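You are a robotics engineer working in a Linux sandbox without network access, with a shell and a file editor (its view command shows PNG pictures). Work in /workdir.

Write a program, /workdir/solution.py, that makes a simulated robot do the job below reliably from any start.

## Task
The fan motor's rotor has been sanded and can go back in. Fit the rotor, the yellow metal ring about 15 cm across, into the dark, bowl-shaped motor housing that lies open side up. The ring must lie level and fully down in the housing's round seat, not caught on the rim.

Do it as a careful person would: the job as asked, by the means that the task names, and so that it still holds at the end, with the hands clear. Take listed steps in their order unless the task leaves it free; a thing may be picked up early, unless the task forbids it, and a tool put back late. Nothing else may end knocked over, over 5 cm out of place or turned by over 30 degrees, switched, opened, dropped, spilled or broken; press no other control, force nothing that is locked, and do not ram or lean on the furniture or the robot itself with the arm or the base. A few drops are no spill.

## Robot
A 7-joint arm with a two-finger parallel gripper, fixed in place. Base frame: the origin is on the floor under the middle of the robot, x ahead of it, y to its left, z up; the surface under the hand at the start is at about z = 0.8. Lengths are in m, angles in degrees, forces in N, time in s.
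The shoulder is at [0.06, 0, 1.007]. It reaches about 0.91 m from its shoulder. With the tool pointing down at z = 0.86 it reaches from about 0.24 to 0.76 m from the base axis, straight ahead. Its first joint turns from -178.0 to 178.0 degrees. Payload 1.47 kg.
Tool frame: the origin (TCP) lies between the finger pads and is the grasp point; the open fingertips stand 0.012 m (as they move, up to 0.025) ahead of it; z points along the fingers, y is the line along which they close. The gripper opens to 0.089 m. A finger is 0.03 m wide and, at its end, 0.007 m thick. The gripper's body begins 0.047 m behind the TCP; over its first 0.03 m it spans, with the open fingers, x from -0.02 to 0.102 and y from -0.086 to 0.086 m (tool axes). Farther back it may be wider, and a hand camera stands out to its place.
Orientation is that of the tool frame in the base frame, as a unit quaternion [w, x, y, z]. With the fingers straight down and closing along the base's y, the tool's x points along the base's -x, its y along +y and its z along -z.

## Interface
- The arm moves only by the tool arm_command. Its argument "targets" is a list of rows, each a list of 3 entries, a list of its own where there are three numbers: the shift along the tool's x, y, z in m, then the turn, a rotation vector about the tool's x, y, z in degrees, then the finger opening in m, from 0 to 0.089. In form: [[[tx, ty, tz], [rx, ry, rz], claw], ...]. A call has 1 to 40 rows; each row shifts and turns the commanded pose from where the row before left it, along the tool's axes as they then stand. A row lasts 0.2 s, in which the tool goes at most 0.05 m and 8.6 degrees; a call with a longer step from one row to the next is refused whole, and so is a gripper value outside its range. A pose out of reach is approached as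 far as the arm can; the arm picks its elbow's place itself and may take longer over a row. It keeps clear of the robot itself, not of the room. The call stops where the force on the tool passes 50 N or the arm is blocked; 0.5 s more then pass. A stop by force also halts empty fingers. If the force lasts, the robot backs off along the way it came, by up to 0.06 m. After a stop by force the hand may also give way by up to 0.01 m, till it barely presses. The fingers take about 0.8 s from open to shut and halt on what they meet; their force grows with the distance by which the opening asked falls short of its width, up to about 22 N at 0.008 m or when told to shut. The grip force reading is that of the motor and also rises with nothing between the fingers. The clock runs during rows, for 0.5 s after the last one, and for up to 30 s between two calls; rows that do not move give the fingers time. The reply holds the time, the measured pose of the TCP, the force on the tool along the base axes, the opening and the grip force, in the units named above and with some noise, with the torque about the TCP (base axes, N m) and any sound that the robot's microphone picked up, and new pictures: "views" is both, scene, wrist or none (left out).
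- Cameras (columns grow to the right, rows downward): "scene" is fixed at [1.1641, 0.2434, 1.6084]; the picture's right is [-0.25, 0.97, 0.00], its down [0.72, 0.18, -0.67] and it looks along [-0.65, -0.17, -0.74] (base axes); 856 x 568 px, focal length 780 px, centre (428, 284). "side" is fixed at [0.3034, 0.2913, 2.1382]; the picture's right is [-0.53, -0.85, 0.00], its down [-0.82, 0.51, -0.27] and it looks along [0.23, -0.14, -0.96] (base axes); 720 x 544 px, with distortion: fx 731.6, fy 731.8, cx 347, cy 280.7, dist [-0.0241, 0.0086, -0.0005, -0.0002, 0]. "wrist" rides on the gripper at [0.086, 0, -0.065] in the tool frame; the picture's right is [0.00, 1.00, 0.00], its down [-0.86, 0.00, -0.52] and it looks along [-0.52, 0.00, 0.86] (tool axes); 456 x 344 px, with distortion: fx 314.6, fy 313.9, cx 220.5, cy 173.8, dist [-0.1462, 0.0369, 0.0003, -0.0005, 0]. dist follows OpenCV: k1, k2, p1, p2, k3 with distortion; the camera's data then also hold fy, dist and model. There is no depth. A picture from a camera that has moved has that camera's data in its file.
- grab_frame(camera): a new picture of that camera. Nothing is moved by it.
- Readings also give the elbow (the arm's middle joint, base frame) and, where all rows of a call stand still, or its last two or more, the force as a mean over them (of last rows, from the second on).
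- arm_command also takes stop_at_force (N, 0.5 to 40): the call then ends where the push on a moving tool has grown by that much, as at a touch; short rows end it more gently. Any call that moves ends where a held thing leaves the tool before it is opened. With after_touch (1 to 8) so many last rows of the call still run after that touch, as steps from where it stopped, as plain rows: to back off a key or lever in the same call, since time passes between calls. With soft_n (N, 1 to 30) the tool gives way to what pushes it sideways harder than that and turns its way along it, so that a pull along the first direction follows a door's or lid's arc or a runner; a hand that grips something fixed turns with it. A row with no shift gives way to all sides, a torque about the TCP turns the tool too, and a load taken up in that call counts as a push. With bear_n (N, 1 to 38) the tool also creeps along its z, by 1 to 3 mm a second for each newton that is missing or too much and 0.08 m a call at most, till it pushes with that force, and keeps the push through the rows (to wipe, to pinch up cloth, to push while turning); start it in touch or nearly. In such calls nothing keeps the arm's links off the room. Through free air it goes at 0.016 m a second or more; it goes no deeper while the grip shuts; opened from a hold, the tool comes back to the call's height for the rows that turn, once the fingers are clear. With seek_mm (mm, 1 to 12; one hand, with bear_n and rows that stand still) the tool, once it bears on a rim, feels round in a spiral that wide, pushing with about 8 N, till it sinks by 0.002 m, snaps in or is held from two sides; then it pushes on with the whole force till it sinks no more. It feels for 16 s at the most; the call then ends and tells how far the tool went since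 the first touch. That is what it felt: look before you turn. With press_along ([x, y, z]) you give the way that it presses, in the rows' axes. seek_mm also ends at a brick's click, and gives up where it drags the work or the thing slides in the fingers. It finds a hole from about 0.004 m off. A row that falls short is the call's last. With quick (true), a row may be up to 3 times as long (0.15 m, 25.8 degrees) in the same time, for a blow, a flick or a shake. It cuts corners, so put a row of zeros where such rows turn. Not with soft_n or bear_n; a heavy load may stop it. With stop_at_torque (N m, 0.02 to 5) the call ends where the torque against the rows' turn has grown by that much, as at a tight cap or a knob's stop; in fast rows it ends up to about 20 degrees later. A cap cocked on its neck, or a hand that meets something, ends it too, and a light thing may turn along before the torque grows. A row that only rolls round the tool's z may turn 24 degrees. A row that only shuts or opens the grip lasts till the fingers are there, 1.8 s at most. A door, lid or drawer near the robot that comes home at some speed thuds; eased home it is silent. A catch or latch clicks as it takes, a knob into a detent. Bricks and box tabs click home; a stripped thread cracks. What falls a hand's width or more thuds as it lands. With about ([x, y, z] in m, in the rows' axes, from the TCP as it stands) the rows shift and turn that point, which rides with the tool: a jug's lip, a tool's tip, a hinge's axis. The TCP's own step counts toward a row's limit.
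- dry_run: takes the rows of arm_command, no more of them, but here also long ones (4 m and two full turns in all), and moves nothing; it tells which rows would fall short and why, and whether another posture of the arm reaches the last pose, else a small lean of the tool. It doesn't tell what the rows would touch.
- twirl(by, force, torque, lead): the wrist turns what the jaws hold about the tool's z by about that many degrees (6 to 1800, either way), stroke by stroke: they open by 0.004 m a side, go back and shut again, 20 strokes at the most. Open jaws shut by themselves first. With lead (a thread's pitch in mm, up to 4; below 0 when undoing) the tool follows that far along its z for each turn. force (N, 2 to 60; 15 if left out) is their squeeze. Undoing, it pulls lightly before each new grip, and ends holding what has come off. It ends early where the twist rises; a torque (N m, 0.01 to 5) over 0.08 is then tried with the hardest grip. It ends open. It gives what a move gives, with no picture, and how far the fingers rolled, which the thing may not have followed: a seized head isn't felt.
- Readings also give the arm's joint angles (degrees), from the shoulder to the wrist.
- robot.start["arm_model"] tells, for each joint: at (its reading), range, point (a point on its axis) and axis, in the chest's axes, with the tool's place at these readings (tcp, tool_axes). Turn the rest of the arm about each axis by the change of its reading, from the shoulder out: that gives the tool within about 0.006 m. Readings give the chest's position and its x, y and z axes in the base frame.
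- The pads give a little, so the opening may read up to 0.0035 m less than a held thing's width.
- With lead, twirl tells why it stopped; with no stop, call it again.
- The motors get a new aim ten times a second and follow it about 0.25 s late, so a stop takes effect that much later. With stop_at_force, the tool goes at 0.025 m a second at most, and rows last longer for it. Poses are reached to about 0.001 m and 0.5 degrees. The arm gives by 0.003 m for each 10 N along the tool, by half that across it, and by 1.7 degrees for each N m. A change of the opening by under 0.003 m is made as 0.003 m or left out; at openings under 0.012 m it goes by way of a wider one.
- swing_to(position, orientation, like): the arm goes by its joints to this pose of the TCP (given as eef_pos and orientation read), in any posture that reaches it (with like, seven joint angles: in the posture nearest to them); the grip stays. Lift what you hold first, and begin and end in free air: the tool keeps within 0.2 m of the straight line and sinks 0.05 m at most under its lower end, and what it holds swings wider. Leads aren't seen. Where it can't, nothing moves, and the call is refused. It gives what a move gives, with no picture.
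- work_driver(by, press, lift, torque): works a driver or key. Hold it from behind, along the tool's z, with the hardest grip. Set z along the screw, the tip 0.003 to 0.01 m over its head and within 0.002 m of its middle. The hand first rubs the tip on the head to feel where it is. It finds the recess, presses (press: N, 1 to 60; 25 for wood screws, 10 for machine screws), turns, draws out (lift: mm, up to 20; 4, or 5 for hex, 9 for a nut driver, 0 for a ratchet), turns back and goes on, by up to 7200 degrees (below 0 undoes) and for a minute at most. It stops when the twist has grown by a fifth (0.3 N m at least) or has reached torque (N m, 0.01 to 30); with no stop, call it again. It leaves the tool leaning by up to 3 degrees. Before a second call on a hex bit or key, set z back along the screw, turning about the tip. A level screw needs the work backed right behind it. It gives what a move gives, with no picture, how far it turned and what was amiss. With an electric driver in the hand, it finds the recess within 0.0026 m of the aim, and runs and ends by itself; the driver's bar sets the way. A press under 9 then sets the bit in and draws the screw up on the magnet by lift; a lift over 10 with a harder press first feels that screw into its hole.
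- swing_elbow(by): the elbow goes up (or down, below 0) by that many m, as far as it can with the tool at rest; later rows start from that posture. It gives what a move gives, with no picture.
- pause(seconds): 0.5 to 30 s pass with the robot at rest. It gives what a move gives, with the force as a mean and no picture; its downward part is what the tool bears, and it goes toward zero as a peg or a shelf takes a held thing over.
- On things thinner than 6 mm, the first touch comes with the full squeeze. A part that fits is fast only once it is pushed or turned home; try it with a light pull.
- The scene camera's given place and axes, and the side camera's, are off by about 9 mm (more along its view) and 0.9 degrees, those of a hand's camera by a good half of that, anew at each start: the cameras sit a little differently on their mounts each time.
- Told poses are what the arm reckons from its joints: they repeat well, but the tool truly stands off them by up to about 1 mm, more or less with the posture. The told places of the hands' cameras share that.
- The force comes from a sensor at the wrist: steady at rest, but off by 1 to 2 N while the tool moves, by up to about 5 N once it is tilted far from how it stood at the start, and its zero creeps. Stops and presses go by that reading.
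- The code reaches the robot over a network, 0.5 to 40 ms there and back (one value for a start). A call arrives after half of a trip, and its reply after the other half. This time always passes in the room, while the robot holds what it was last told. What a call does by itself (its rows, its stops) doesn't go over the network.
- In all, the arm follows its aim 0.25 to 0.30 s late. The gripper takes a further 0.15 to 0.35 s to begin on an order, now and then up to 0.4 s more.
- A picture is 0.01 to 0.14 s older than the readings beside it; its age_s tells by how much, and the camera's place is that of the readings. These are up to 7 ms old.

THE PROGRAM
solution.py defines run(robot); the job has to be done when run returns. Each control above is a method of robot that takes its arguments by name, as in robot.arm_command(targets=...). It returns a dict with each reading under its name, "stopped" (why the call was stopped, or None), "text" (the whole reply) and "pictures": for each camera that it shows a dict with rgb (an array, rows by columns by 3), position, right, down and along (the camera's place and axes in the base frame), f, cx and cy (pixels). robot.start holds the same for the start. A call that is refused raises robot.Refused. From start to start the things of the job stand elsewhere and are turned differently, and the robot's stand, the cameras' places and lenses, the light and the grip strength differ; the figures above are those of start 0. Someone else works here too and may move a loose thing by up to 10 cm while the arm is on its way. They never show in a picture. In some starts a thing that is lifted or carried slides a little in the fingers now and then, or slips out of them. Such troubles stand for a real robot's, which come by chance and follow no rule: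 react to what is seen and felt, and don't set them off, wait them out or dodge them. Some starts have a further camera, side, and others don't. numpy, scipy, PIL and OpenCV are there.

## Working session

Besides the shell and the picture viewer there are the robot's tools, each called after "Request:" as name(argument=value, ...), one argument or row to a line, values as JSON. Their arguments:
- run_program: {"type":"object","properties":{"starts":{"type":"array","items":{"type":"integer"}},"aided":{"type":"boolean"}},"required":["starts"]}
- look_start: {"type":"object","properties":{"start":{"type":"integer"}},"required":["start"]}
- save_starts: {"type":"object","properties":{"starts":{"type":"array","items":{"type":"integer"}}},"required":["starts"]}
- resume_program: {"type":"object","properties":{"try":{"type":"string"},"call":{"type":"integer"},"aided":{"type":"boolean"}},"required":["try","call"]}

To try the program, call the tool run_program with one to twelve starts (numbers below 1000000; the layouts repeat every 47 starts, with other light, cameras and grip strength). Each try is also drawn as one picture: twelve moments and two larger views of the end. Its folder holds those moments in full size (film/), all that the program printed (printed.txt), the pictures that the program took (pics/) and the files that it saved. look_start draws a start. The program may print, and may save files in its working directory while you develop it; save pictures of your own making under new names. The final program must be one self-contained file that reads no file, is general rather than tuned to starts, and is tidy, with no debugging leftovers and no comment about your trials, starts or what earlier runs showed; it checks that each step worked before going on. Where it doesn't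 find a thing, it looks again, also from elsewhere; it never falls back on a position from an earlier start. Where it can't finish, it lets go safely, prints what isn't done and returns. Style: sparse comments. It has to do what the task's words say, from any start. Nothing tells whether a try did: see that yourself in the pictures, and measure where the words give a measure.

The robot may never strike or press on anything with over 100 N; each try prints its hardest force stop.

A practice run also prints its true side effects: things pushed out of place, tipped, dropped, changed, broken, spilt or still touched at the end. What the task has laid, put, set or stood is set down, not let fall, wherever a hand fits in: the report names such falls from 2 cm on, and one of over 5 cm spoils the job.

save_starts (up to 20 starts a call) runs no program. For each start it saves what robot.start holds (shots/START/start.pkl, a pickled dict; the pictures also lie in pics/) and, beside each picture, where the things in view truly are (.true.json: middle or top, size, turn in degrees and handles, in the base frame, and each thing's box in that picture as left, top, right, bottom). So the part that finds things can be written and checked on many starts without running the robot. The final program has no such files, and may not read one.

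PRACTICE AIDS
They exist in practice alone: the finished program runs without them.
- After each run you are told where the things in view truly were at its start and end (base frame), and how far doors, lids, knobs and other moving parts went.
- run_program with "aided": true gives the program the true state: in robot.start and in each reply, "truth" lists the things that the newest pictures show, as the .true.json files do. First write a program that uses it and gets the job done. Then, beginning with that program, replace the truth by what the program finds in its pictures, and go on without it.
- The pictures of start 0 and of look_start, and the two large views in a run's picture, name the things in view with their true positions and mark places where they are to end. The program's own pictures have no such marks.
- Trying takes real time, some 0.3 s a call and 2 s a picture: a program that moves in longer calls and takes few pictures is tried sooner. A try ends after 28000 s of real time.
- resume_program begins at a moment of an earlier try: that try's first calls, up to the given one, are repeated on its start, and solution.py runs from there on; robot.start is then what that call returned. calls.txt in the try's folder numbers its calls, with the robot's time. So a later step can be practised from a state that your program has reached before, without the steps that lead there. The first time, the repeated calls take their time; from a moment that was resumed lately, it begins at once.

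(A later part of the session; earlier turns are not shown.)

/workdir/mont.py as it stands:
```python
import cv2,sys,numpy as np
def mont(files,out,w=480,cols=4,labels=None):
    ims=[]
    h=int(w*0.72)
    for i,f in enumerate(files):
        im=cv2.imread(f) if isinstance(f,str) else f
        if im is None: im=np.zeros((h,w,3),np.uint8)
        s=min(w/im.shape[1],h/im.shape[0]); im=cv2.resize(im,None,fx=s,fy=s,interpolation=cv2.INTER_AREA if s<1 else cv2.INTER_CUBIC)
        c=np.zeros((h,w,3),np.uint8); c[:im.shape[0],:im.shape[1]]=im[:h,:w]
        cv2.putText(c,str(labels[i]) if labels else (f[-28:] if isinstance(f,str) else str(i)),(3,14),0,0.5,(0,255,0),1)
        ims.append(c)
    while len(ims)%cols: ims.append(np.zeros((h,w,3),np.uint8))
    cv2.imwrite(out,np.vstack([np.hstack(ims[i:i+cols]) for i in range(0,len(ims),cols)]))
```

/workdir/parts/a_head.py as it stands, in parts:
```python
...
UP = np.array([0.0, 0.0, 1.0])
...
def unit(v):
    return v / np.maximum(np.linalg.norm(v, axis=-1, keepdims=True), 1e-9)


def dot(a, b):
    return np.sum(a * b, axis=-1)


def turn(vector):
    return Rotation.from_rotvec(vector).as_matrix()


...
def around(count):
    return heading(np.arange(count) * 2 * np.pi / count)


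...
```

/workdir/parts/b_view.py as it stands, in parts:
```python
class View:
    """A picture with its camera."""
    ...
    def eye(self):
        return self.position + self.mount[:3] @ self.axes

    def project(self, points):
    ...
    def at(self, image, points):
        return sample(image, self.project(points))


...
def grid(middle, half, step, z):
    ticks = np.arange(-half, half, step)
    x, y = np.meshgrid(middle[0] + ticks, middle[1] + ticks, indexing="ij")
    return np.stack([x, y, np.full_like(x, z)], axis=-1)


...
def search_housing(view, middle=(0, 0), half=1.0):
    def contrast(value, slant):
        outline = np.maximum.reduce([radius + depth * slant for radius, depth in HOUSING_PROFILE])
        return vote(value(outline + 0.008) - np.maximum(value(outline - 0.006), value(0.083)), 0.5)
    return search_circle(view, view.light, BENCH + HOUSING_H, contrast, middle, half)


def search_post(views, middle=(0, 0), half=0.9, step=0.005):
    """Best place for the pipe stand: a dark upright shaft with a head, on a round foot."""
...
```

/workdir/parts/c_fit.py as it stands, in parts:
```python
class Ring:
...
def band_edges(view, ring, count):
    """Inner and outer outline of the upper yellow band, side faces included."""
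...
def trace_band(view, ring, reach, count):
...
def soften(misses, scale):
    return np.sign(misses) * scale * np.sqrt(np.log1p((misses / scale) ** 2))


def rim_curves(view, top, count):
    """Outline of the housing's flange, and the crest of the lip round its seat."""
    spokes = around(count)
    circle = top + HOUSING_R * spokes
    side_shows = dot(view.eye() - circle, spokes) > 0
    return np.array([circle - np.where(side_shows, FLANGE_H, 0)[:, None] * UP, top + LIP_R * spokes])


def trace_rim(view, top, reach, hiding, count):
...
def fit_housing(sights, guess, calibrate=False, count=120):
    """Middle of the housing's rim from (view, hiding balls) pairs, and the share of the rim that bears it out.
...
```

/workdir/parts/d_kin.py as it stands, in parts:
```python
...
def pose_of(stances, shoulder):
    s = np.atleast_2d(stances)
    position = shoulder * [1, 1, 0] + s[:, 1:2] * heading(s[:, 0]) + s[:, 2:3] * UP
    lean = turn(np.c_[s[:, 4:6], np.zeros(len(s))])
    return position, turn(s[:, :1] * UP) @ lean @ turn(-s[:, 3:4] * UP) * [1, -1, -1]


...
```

```bash
cd /workdir/runs; for d in 007_*; do echo $d; cat $d/out.txt | tr -d ' ' | cut -c1-150; done
```

```text
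007_start0
pic0([0.787,-0.049,0.815],0)[0.5739,0.3168,1.0159][-0.1,0.0,0.1][0.0,-0.02,0.0]0.0888[32,26,0,74,0,80,128]11.0
pic1([0.787,-0.049,0.815],0)[0.5669,0.2808,1.0098][0.4,0.2,0.1][-0.01,0.08,0.04]0.0888[16,6,10,109,16,47,23]16.9
pic2([0.787,-0.049,0.815],0)[0.5784,0.3596,1.0156][0.2,0.0,-0.1][0.01,0.03,0.0]0.0888[23,35,19,62,-10,84,-43]22.9
pic3([0.787,-0.049,0.815],0)[0.5141,0.3531,1.0102][0.2,0.1,-0.1][-0.02,0.03,0.0]0.0888[15,14,30,96,-21,65,-111]28.5
pic4([0.787,-0.049,0.815],0)[0.4655,0.0803,1.1084][0.3,0.0,0.0][-0.01,0.04,0.01]0.0888[-1,-29,11,127,3,61,-104]32.9
pic5([0.787,-0.049,0.815],0)[0.7641,-0.072,0.9839][0.3,-0.1,0.1][0.0,0.04,0.01]0.0888[-5,44,-2,54,2,73,67]44.0
lean0.0(array([0.03043739]),array([0.04288697]))
pic6([0.787,-0.049,0.815],0)[0.7289,-0.0847,0.8727][0.2,0.1,0.2][-0.01,0.03,0.0]0.0296[-9,47,3,63,-2,70,53]48.6
pic7([0.787,-0.05,0.815],0)[0.7292,-0.0844,0.829][1.4,0.0,1.3][0.01,0.05,0.06]0.0148[-9,49,2,68,-2,63,52]56.3
pic8([0.787,-0.05,0.815],0)[0.7292,-0.0844,0.829][1.4,0.0,1.3][0.01,0.05,0.06]0.0148[-9,49,2,68,-2,63,52]56.3
pic9([0.786,-0.05,0.84],2)[0.7281,-0.0846,0.8558][0.3,0.2,-5.7][-0.24,0.38,0.0]0.0148[-9,48,2,65,-2,67,52]59.9
pic10([0.398,0.222,0.839],2)[0.3418,0.1844,0.8547][0.4,-0.1,-5.9][-0.21,0.38,0.0]0.0148[10,-17,25,153,10,42,83]72.7
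pic11([0.576,0.338,0.875],2)[0.5193,0.3006,0.8914][0.4,0.0,-5.9][-0.22,0.38,0.0]0.0152[11,21,25,105,-10,57,97]80.7
False
pic12([0.575,0.338,0.873],2)[0.5191,0.3012,0.8886][0.2,-0.1,-5.7][-0.2,0.36,0.0]0.0152[11,21,25,105,-11,56,97]83.7
False
pic13([0.576,0.338,0.864],5)[0.5207,0.3013,0.8842][0.1,-0.1,-5.7][-0.2,0.33,0.0]0.0152[12,24,24,101,-11,61,97]87.2
False
pic14([0.576,0.338,0.856],10)[0.5217,0.3018,0.8814][0.4,-0.1,-6.0][-0.19,0.37,-0.01]0.0152[14,28,24,94,-11,68,98]91.2
True
pic15([0.576,0.338,0.853],10)[0.5221,0.3024,0.8781][0.3,-0.3,-5.1][-0.22,0.37,0.0]0.0152[14,29,24,94,-12,68,98]94.7
pic16([0.577,0.339,0.853],10)[0.5227,0.3027,0.8788][0.9,0.4,-3.7][-0.04,0.08,-0.01]0.0152[14,28,24,95,-12,67,97]97.0
pic17([0.575,0.338,0.84],0)[0.5228,0.3026,0.8778][-0.1,0.2,0.2][-0.02,-0.03,0.0]0.0279[14,29,23,94,-12,68,97]99.2
pic18([0.575,0.338,0.84],0)[0.5969,0.3209,1.0244][0.3,0.1,0.2][-0.01,0.04,0.0]0.0888[16,34,25,63,-14,86,75]105.1
pic19([0.575,0.338,0.84],0)[0.5969,0.3209,1.0244][0.3,0.1,0.2][-0.01,0.04,0.0]0.0888[16,34,25,63,-14,86,75]105.1
007_start1
pic0([0.051,-0.787,0.815],0)[0.4093,-0.5612,1.0129][0.2,0.3,-0.4][-0.05,0.03,-0.01]0.0888[-56,36,-4,60,3,79,127]8.0
pic1([0.051,-0.787,0.815],0)[0.3805,-0.5678,1.01][-0.1,0.1,-0.5][-0.03,-0.04,-0.01]0.0888[-76,21,14,90,9,51,29]14.0
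pic2([0.051,-0.787,0.815],0)[0.4529,-0.5632,1.016][-0.2,0.0,-0.4][0.0,-0.03,0.0]0.0888[-64,48,23,42,-17,88,-52]20.4
pic3([0.051,-0.787,0.815],0)[0.4514,-0.5132,1.0098][-0.1,0.2,-0.3][-0.04,-0.01,0.0]0.0888[-73,31,34,76,-30,72,-109]25.6
pic4([0.051,-0.787,0.815],0)[0.1751,-0.4621,1.1101][-0.1,0.1,-0.5][-0.03,-0.02,0.0]0.0888[-100,-17,22,116,5,60,-106]29.9
pic5([0.051,-0.787,0.815],0)[0.0259,-0.7438,0.9789][-0.4,0.0,0.0][0.0,-0.05,0.01]0.0888[-94,50,3,45,-2,70,88]41.8
lean3.25(array([0.02334889]),array([0.00072688]))
pic6([0.051,-0.787,0.815],0)[0.013,-0.729,0.8726][-0.5,0.3,-0.3][-0.04,-0.06,0.0]0.03[-96,63,6,37,-6,76,54]47.2
pic7([0.051,-0.785,0.815],0)[0.0131,-0.7289,0.8302][-0.9,-2.2,0.9][0.16,0.04,-0.04]0.0153[-95,68,6,34,-6,76,54]54.5
pic8([0.051,-0.785,0.815],0)[0.0131,-0.7289,0.8302][-0.9,-2.2,0.9][0.16,0.04,-0.04]0.0153[-95,68,6,34,-6,76,54]54.5
pic9([0.052,-0.78,0.844],1)[0.0136,-0.7244,0.8578][-0.4,0.5,-6.4][0.25,0.18,0.0]0.0153[-96,63,6,38,-5,76,54]59.0
pic10([0.322,-0.398,0.834],6)[0.2847,-0.342,0.8566][-0.3,0.5,-6.2][0.25,0.18,0.0]0.0159[-84,-2,27,139,2,43,89]71.3
pic11([0.438,-0.575,0.87],6)[0.4008,-0.519,0.892][-0.5,0.9,-5.9][0.26,0.15,0.02]0.0159[-75,35,25,83,-16,65,99]79.3
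False
pic12([0.438,-0.576,0.867],4)[0.4006,-0.5197,0.8878][-1.2,3.0,-5.0][0.15,0.13,0.08]0.0156[-75,36,24,83,-16,64,99]82.5
False
pic13([0.437,-0.577,0.865],3)[0.4012,-0.5213,0.8835][0.3,-0.2,-2.1][-0.29,-0.1,0.03]0.0147[-74,39,24,79,-16,69,99]86.1
True
pic14([0.438,-0.578,0.866],3)[0.4029,-0.5233,0.8848][-3.4,3.0,0.4][-0.41,-0.31,-0.19]0.0156[-71,44,23,69,-16,77,98]90.3
True
pic15([0.439,-0.577,0.861],0)[0.4035,-0.5221,0.8766][-1.5,0.1,-0.6][-0.43,-0.21,-0.18]0.0165[-71,44,22,71,-15,76,98]94.8
pic16([0.439,-0.577,0.862],0)[0.404,-0.5217,0.8774][-0.6,1.1,-2.9][-0.18,-0.01,-0.03]0.0165[-71,43,22,72,-15,75,99]97.7
pic17([0.437,-0.574,0.812],0)[0.4037,-0.5218,0.8763][-0.3,0.8,-0.4][-0.09,-0.04,0.0]0.0279[-71,44,22,71,-15,76,98]99.9
pic18([0.437,-0.574,0.812],0)[0.4117,-0.5812,1.0247][-0.4,0.2,-0.3][-0.02,-0.06,0.0]0.0888[-68,46,21,44,-15,87,84]105.6
pic19([0.437,-0.574,0.812],0)[0.4117,-0.5812,1.0247][-0.4,0.2,-0.3][-0.02,-0.06,0.0]0.0888[-68,46,21,44,-15,87,84]105.6
007_start2
pic0([0.001,-0.787,0.815],0)[0.3673,-0.5726,1.0156][0.0,-0.6,-0.1][0.09,-0.01,0.0]0.0888[-58,41,-8,51,5,88,126]8.6
pic1([0.001,-0.787,0.815],0)[0.3309,-0.5638,1.0099][-0.7,0.2,0.3][-0.02,-0.09,0.01]0.0888[-76,15,9,97,13,49,25]14.5
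pic2([0.001,-0.787,0.815],0)[0.4022,-0.5686,1.016][-0.3,0.2,0.2][-0.03,-0.04,0.0]0.0888[-69,38,18,58,-12,81,-43]20.5
pic3([0.001,-0.787,0.815],0)[0.4076,-0.5147,1.0099][-0.3,0.1,0.0][-0.02,-0.04,0.01]0.0888[-76,25,30,83,-26,69,-110]26.1
pic4([0.001,-0.787,0.815],0)[0.133,-0.4674,1.1083][-0.3,-0.1,0.6][0.05,-0.05,0.0]0.0888[-99,-17,16,117,3,59,-105]30.5
pic5([0.001,-0.787,0.815],0)[-0.0219,-0.7413,0.979][-0.5,0.0,0.4][0.02,-0.09,0.03]0.0888[-93,51,-8,44,7,70,85]42.5
lean3.7499999999999996(array([0.01519253]),array([0.00075559]))
pic6([0.001,-0.787,0.815],0)[-0.0333,-0.7272,0.8728][-0.3,-0.1,0.1][0.01,-0.05,0.01]0.03[-96,64,-3,34,3,77,51]47.9
pic7([0.001,-0.785,0.815],0)[-0.0333,-0.7256,0.8297][-0.3,-2.3,0.5][0.32,0.14,-0.06]0.0151[-96,68,-4,35,3,74,52]55.2
pic8([0.001,-0.785,0.815],0)[-0.0333,-0.7256,0.8297][-0.3,-2.3,0.5][0.32,0.14,-0.06]0.0151[-96,68,-4,35,3,74,52]55.2
pic9([0.002,-0.781,0.844],1)[-0.0333,-0.7214,0.8574][-0.1,0.0,-5.9][0.35,0.19,0.0]0.0149[-96,63,-4,38,3,75,51]59.6
theringslippedoutofthefingers
pic10([0.159,-0.38,0.812],0)[0.1785,-0.3332,0.9063][0.0,0.0,-0.3][0.01,-0.01,0.01]0.03[-78,-18,7,146,3,52,84]74.8
pic11([0.159,-0.38,0.812],0)[0.1376,-0.3942,0.9808][0.1,-0.2,-0.1][0.03,0.01,0.01]0.0888[-79,-13,0,129,0,65,67]79.0
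```

```bash
cd /workdir; python3 -c "
from mont import *
import pickle
A=pickle.load(open('runs/007_start0/log.pkl','rb'));B=pickle.load(open('runs/007_start1/log.pkl','rb'))
mont([l['pic']['rgb'][:,:,::-1] for l in [A[4],A[5],A[6],A[10],A[11],A[15],A[18],B[8],B[10],B[11],B[17],B[19]]],'/tmp/a.png',w=456,cols=4,labels='A4 A5 A6 A10 A11 A15 A18 B8 B10 B11 B17 B19'.split())"
```

```text
(no output)
```

View /tmp/a.png

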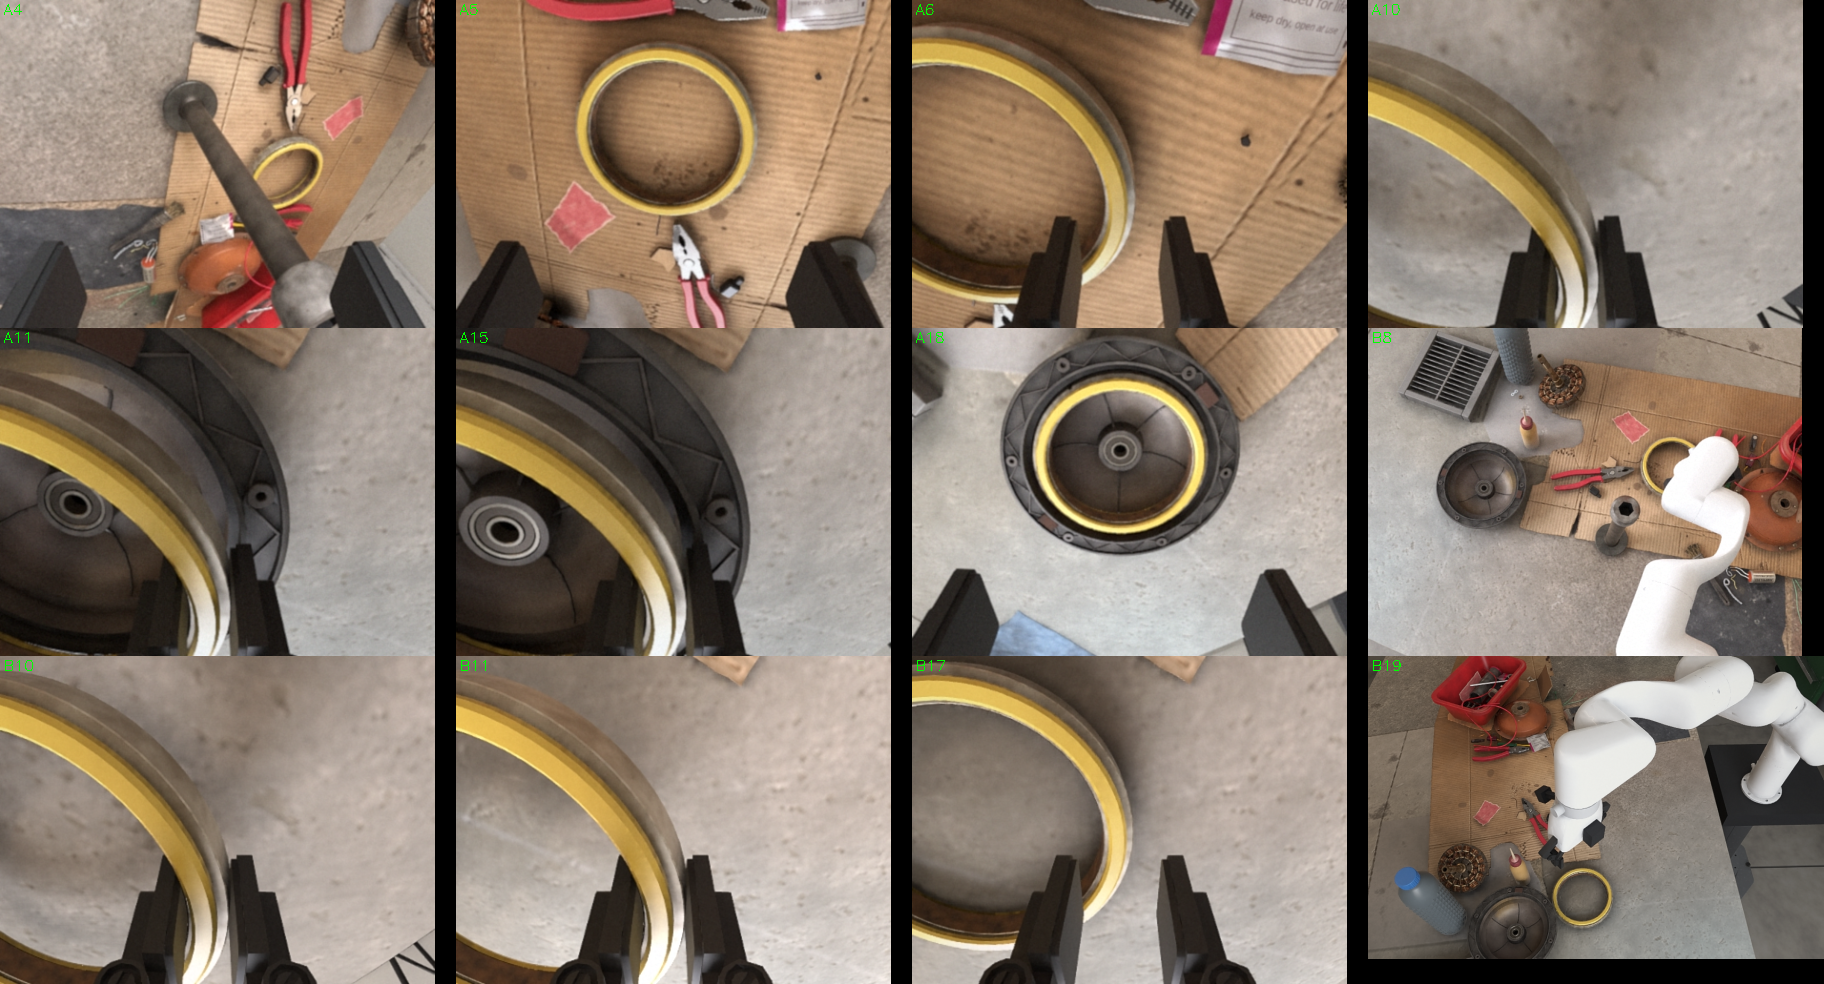

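```bash
cd /workdir; cat > t_fit.py <<'E'
import pickle,time,sys
exec(''.join(open(f'parts/{n}.py').read() for n in ('a_head','b_view','c_fit')))
np.set_printoptions(suppress=True,linewidth=200)
Ls=[pickle.load(open(f'runs/007_start{s}/log.pkl','rb')) for s in (0,1,2)]
if __name__=='__main__':
 for L in Ls:
    H=np.array(L[0]['seat']['top'])+0.027*UP
    S=[(View(l['pic']),l['fingers']) for l in L[:4]]
    t=time.time(); g,sc=search_housing(S[0][0],H[:2],0.12)
    top,sup=fit_housing(S,g,True); m=S[0][0].mount
    print('coarse',np.round((g-H)*1e3,1),round(sc,2),'fit',np.round((top-H)*1e3,2),round(sup,2),np.round(m*1e3,1),round(time.time()-t,1))
    tr=[trace_rim(v,top,0.0025,h,120) for v,h in S]; keep=HOUSING_R,LIP_R,FLANGE_H
    def f(x):
        global HOUSING_R,LIP_R,FLANGE_H
        HOUSING_R,LIP_R,FLANGE_H=x[9:12]; o=[]
        for (v,_),(a,n,g) in zip(S,tr):
            v.mount=x[3:9]; c=rim_curves(v,x[:3],120); c[1,:,2]+=x[12]; o.append(dot(v.project(c)-a,n)[g])
        return np.r_[soften(np.concatenate(o),0.6),(x[2]-0.855)*1e4]
    r=least_squares(f,np.r_[top,m,keep,0],x_scale=0.01); print('  free',np.round((r.x[:3]-H)*1e3,2),np.round(r.x[3:]*1e3,2),np.median(np.abs(r.fun)).round(2))
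    HOUSING_R,LIP_R,FLANGE_H=keep; m=r.x[3:9]
    C=np.array(L[5]['ring']['centre']); V=[View(l['pic']) for l in L[5:7]]
    for v in V: v.mount=m
    tr2=[trace_band(v,Ring(C),0.01,180) for v in V]; keep=BAND_IN,BAND_OUT,CORE_HALF
    def f(x):
        global BAND_IN,BAND_OUT,CORE_HALF
        BAND_IN,BAND_OUT,CORE_HALF=x[3:]
        return soften(np.concatenate([dot(v.project(band_edges(v,Ring(x[:3]),180))-a,n)[:,g].ravel() for v,(a,n,g) in zip(V,tr2)]),.7)
    r=least_squares(f,np.r_[C,keep],x_scale=0.01); print('  ring',np.round((r.x[:3]-C)*1e3,2),np.round(r.x[3:]*1e3,2),np.median(np.abs(r.fun)).round(2),[t[2].mean().round(2) for t in tr2])
    BAND_IN,BAND_OUT,CORE_HALF=keep
    v=View(L[4]['pic']); v.mount=m; p,sc=search_post([v],L[4]['post'][:2]+0.0305,0.12,0.002); print('  post',np.round((p-L[4]['post'])*1e3),sc)
E
python3 t_fit.py
```

```text
coarse [0. 0. 0.] 0.71 fit [ 0.54 -1.87 -1.81] 0.43 [ 1.5  0.1 17.9  5.4 -0.5  0. ] 0.7
  free [ 0.26 -1.18 -0.11] [ 2.49 -3.23 17.69 -6.73 -6.71 15.98 96.88 79.54  7.92  0.2 ] 0.26
  ring [  1.26   7.97 -18.29] [66.73 75.48  8.63] 0.22 [np.float64(1.0), np.float64(0.33)]
  post [ 7. -9.  0.] 0.81166387
coarse [-6.  0.  0.] 0.74 fit [-0.31  0.33 -0.74] 0.49 [  2.    0.4  22.5 -14.2  -6.3  -0.9] 1.8
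  free [-0.36  0.55 -0.1 ] [  2.47   3.23  11.24  -8.62  -9.39   8.88 100.3   82.11   6.95   1.13] 0.25
  ring [ 0.13 -0.2  -0.73] [64.03 72.29  8.43] 0.34 [np.float64(1.0), np.float64(0.52)]
  post [3. 9. 0.] 0.71338665
coarse [ 6. -6.  0.] 0.82 fit [-3.04 -1.31 -2.62] 0.45 [-0.7 -5.4  1.6 -1.6  3.2  1.2] 0.8
  free [-2.19 -0.89 -0.1 ] [  0.65  -7.7   -2.67 -12.56  -4.28  20.04  98.31  80.7    7.73   0.12] 0.27
  ring [ 0.9  -2.27 -6.4 ] [64.26 72.55  8.59] 0.28 [np.float64(1.0), np.float64(0.54)]
  post [-5.  3.  0.] 0.75277
```

```bash
cd /workdir; cat > t_ba.py <<'E'
exec(open('t_fit.py').read().split("if __name__")[0])
def ba(L):
    "mount error from features, offline reference"
    L=[l for l in L if l['pic']['rgb'].shape[1]<600 and np.linalg.norm(l['pic']['position']-l['pose'][0])<0.2]
    V=[View(l['pic']) for l in L]; sift=cv2.SIFT_create(contrastThreshold=0.015)
    F=[sift.detectAndCompute(cv2.cvtColor(l['pic']['rgb'],cv2.COLOR_RGB2GRAY),None) for l in L]
    M=[]
    def und(v,p):
        K=np.array([[v.focal[0],0,v.centre[0]],[0,v.focal[1],v.centre[1]],[0,0,1]]); u=cv2.undistortPoints(np.array(p)[:,None]-0.25,K,np.array(v.dist))[:,0]; return unit(np.c_[u,np.ones(len(u))])
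    for i in range(len(V)):
        for j in range(i):
            m=[a for a,b in cv2.BFMatcher().knnMatch(F[i][1],F[j][1],2) if a.distance<0.7*b.distance and np.hypot(*np.subtract(F[i][0][a.queryIdx].pt,F[j][0][a.trainIdx].pt))>5]
            if len(m)>8: M.append((i,j,und(V[i],[F[i][0][a.queryIdx].pt for a in m]),und(V[j],[F[j][0][a.trainIdx].pt for a in m])))
    def f(x,s):
        o=[]
        for v in V: v.mount=x
        for i,j,a,b in M:
            ra=a@(V[i].axes.T@turn(x[3:])).T; rb=b@(V[j].axes.T@turn(x[3:])).T; n=unit(np.cross(ra,rb)); d=V[j].eye()-V[i].eye()
            o.append(dot(n,d)*1e3)
            t=dot(np.cross(d,rb),np.cross(ra,rb))/dot(np.cross(ra,rb),np.cross(ra,rb)); Z.append((V[i].eye()+t[:,None]*ra)[np.abs(o[-1])<0.6,2])
        return np.r_[soften(np.concatenate(o),s),x/0.02]
    x=np.zeros(6); Z=[]
    for s in (5,2,0.5): x=least_squares(f,x,args=(s,),x_scale=0.01).x
    Z.clear(); f(x,1); Z=np.concatenate(Z)
    print('n',len(Z),'table',np.percentile(Z[(Z>0.785)&(Z<0.812)],[25,50,75]).round(4),'rim',np.percentile(Z[(Z>0.84)&(Z<0.87)],[25,50,75]).round(4))
    return x
if __name__=='__main__':
  ims=[]
  for L in Ls:
    m=ba(L[:7]); print(np.round(m*1e3,1))
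    H=np.array(L[0]['seat']['top'])+0.027*UP
    for l in (L[0],L[2]):
        v=View(l['pic']); v.mount=m
        P=H+np.arange(0.07,0.11,0.00025)[:,None,None]*around(1400)[None]
        px=v.project(P).astype(np.float32); im=cv2.remap(l['pic']['rgb'][:,:,::-1],px[...,0],px[...,1],cv2.INTER_CUBIC); im=(255*(im/255.)**0.7).astype(np.uint8)
        im[[40,120],::8]=(0,0,255); ims.append(im)
  cv2.imwrite('/tmp/a.png',np.vstack(ims))
E
python3 t_ba.py
```

```text
n 290 table [0.8024 0.8037 0.8042] rim [0.8548 0.8565 0.8572]
[ 0.1 -0.9 10.9 -0.2  5.2 -0.5]
n 358 table [0.8    0.8032 0.8041] rim [0.8527 0.854  0.8544]
[ 1.6  3.5 12.2 -5.3 -3.2 -3.7]
n 567 table [0.8008 0.8035 0.8044] rim [0.8548 0.8561 0.8571]
[-2.7 -5.6 -6.1 -6.2 10.6 -0.2]
```

View /tmp/a.png

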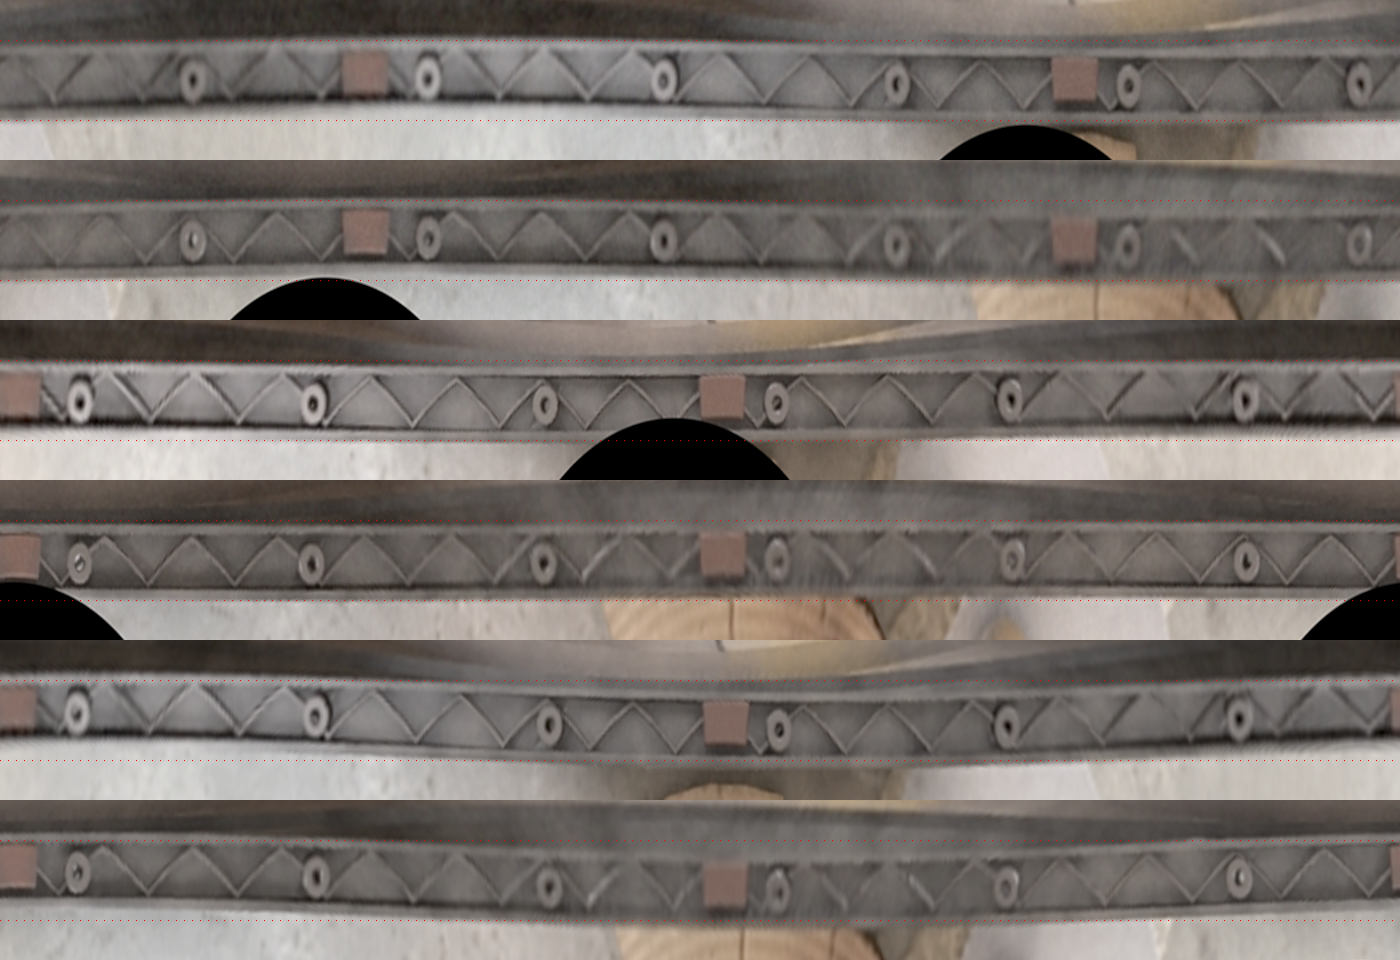

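```bash
cd /workdir; cat > t_b2.py <<'E'
exec(open('t_ba.py').read().split("if __name__=='__main__':\n  ims")[0])
rows=[]
for L in Ls:
    m=ba(L[:7]); H=np.array(L[0]['seat']['top'])+0.027*UP; ims=[]
    for k in (0,1,2,3,11,15,18):
        if k>=len(L) or (k>3 and L is not Ls[0]): ims.append(np.zeros((200,200,3),np.uint8)); continue
        l=L[k]; v=View(l['pic']); v.mount=m
        px=v.project(grid(H,0.025,0.00025,0.821)[:200,:200]).astype(np.float32); im=cv2.remap(l['pic']['rgb'][:,:,::-1],px[...,0],px[...,1],cv2.INTER_CUBIC)
        best=max(((np.var(np.diff(np.median(v.at(v.light,np.array([H[0]+dx,H[1]+dy,0.821])+np.arange(0.006,0.016,0.0003)[:,None,None]*around(40)),axis=1))),dx,dy) for dx in np.arange(-.005,.005,.0002) for dy in np.arange(-.005,.005,.0002)))
        top,sup=fit_housing([(v,l['fingers'])],H)
        print(k,'bearing',np.round(np.array(best[1:])*1e3,1),'rim',np.round((top-H)*1e3,1),round(sup,2))
        im[100,::4]=im[::4,100]=(0,0,255); ims.append(im)
    rows.append(np.hstack(ims))
cv2.imwrite('/tmp/a.png',np.vstack(rows))
E
python3 t_b2.py
```

```text
n 290 table [0.8024 0.8037 0.8042] rim [0.8548 0.8565 0.8572]
0 bearing [ 0.4 -0.8] rim [ 1.  -4.9  3.3] 0.45
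1 bearing [-0.4 -1. ] rim [ 1.9 -4.8  3.5] 0.48
2 bearing [ 0.4 -1.4] rim [1.7 2.5 5.6] 0.48
3 bearing [ 0.6 -1.4] rim [-4.3 -0.1  3.8] 0.42
11 bearing [ 0.4 -0. ] rim [-1.7 -0.6  1.2] 0.06
15 bearing [0.4 0.2] rim [-2.2 -0.4  0.5] 0.06
18 bearing [-0.  -0.8] rim [ 2.  -4.1  3.5] 0.49
n 358 table [0.8    0.8032 0.8041] rim [0.8527 0.854  0.8544]
0 bearing [-0.6  0.4] rim [-4.4  0.1  3.4] 0.44
1 bearing [-0.6  0.4] rim [-4.2 -1.9  3.7] 0.45
2 bearing [0.2 0.2] rim [3.6 1.3 5.4] 0.42
3 bearing [-0.4  0.6] rim [0.7 5.4 3.9] 0.45
n 567 table [0.8008 0.8035 0.8044] rim [0.8548 0.8561 0.8571]
0 bearing [-2.2 -0.8] rim [-5.8 -1.6  3.2] 0.48
1 bearing [-1.8 -0. ] rim [-5.9 -2.4  3.5] 0.48
2 bearing [-2.4 -1. ] rim [-0.6 -1.1  4. ] 0.45
3 bearing [-2.2 -1.4] rim [-0.7  3.4  3.7] 0.44
```

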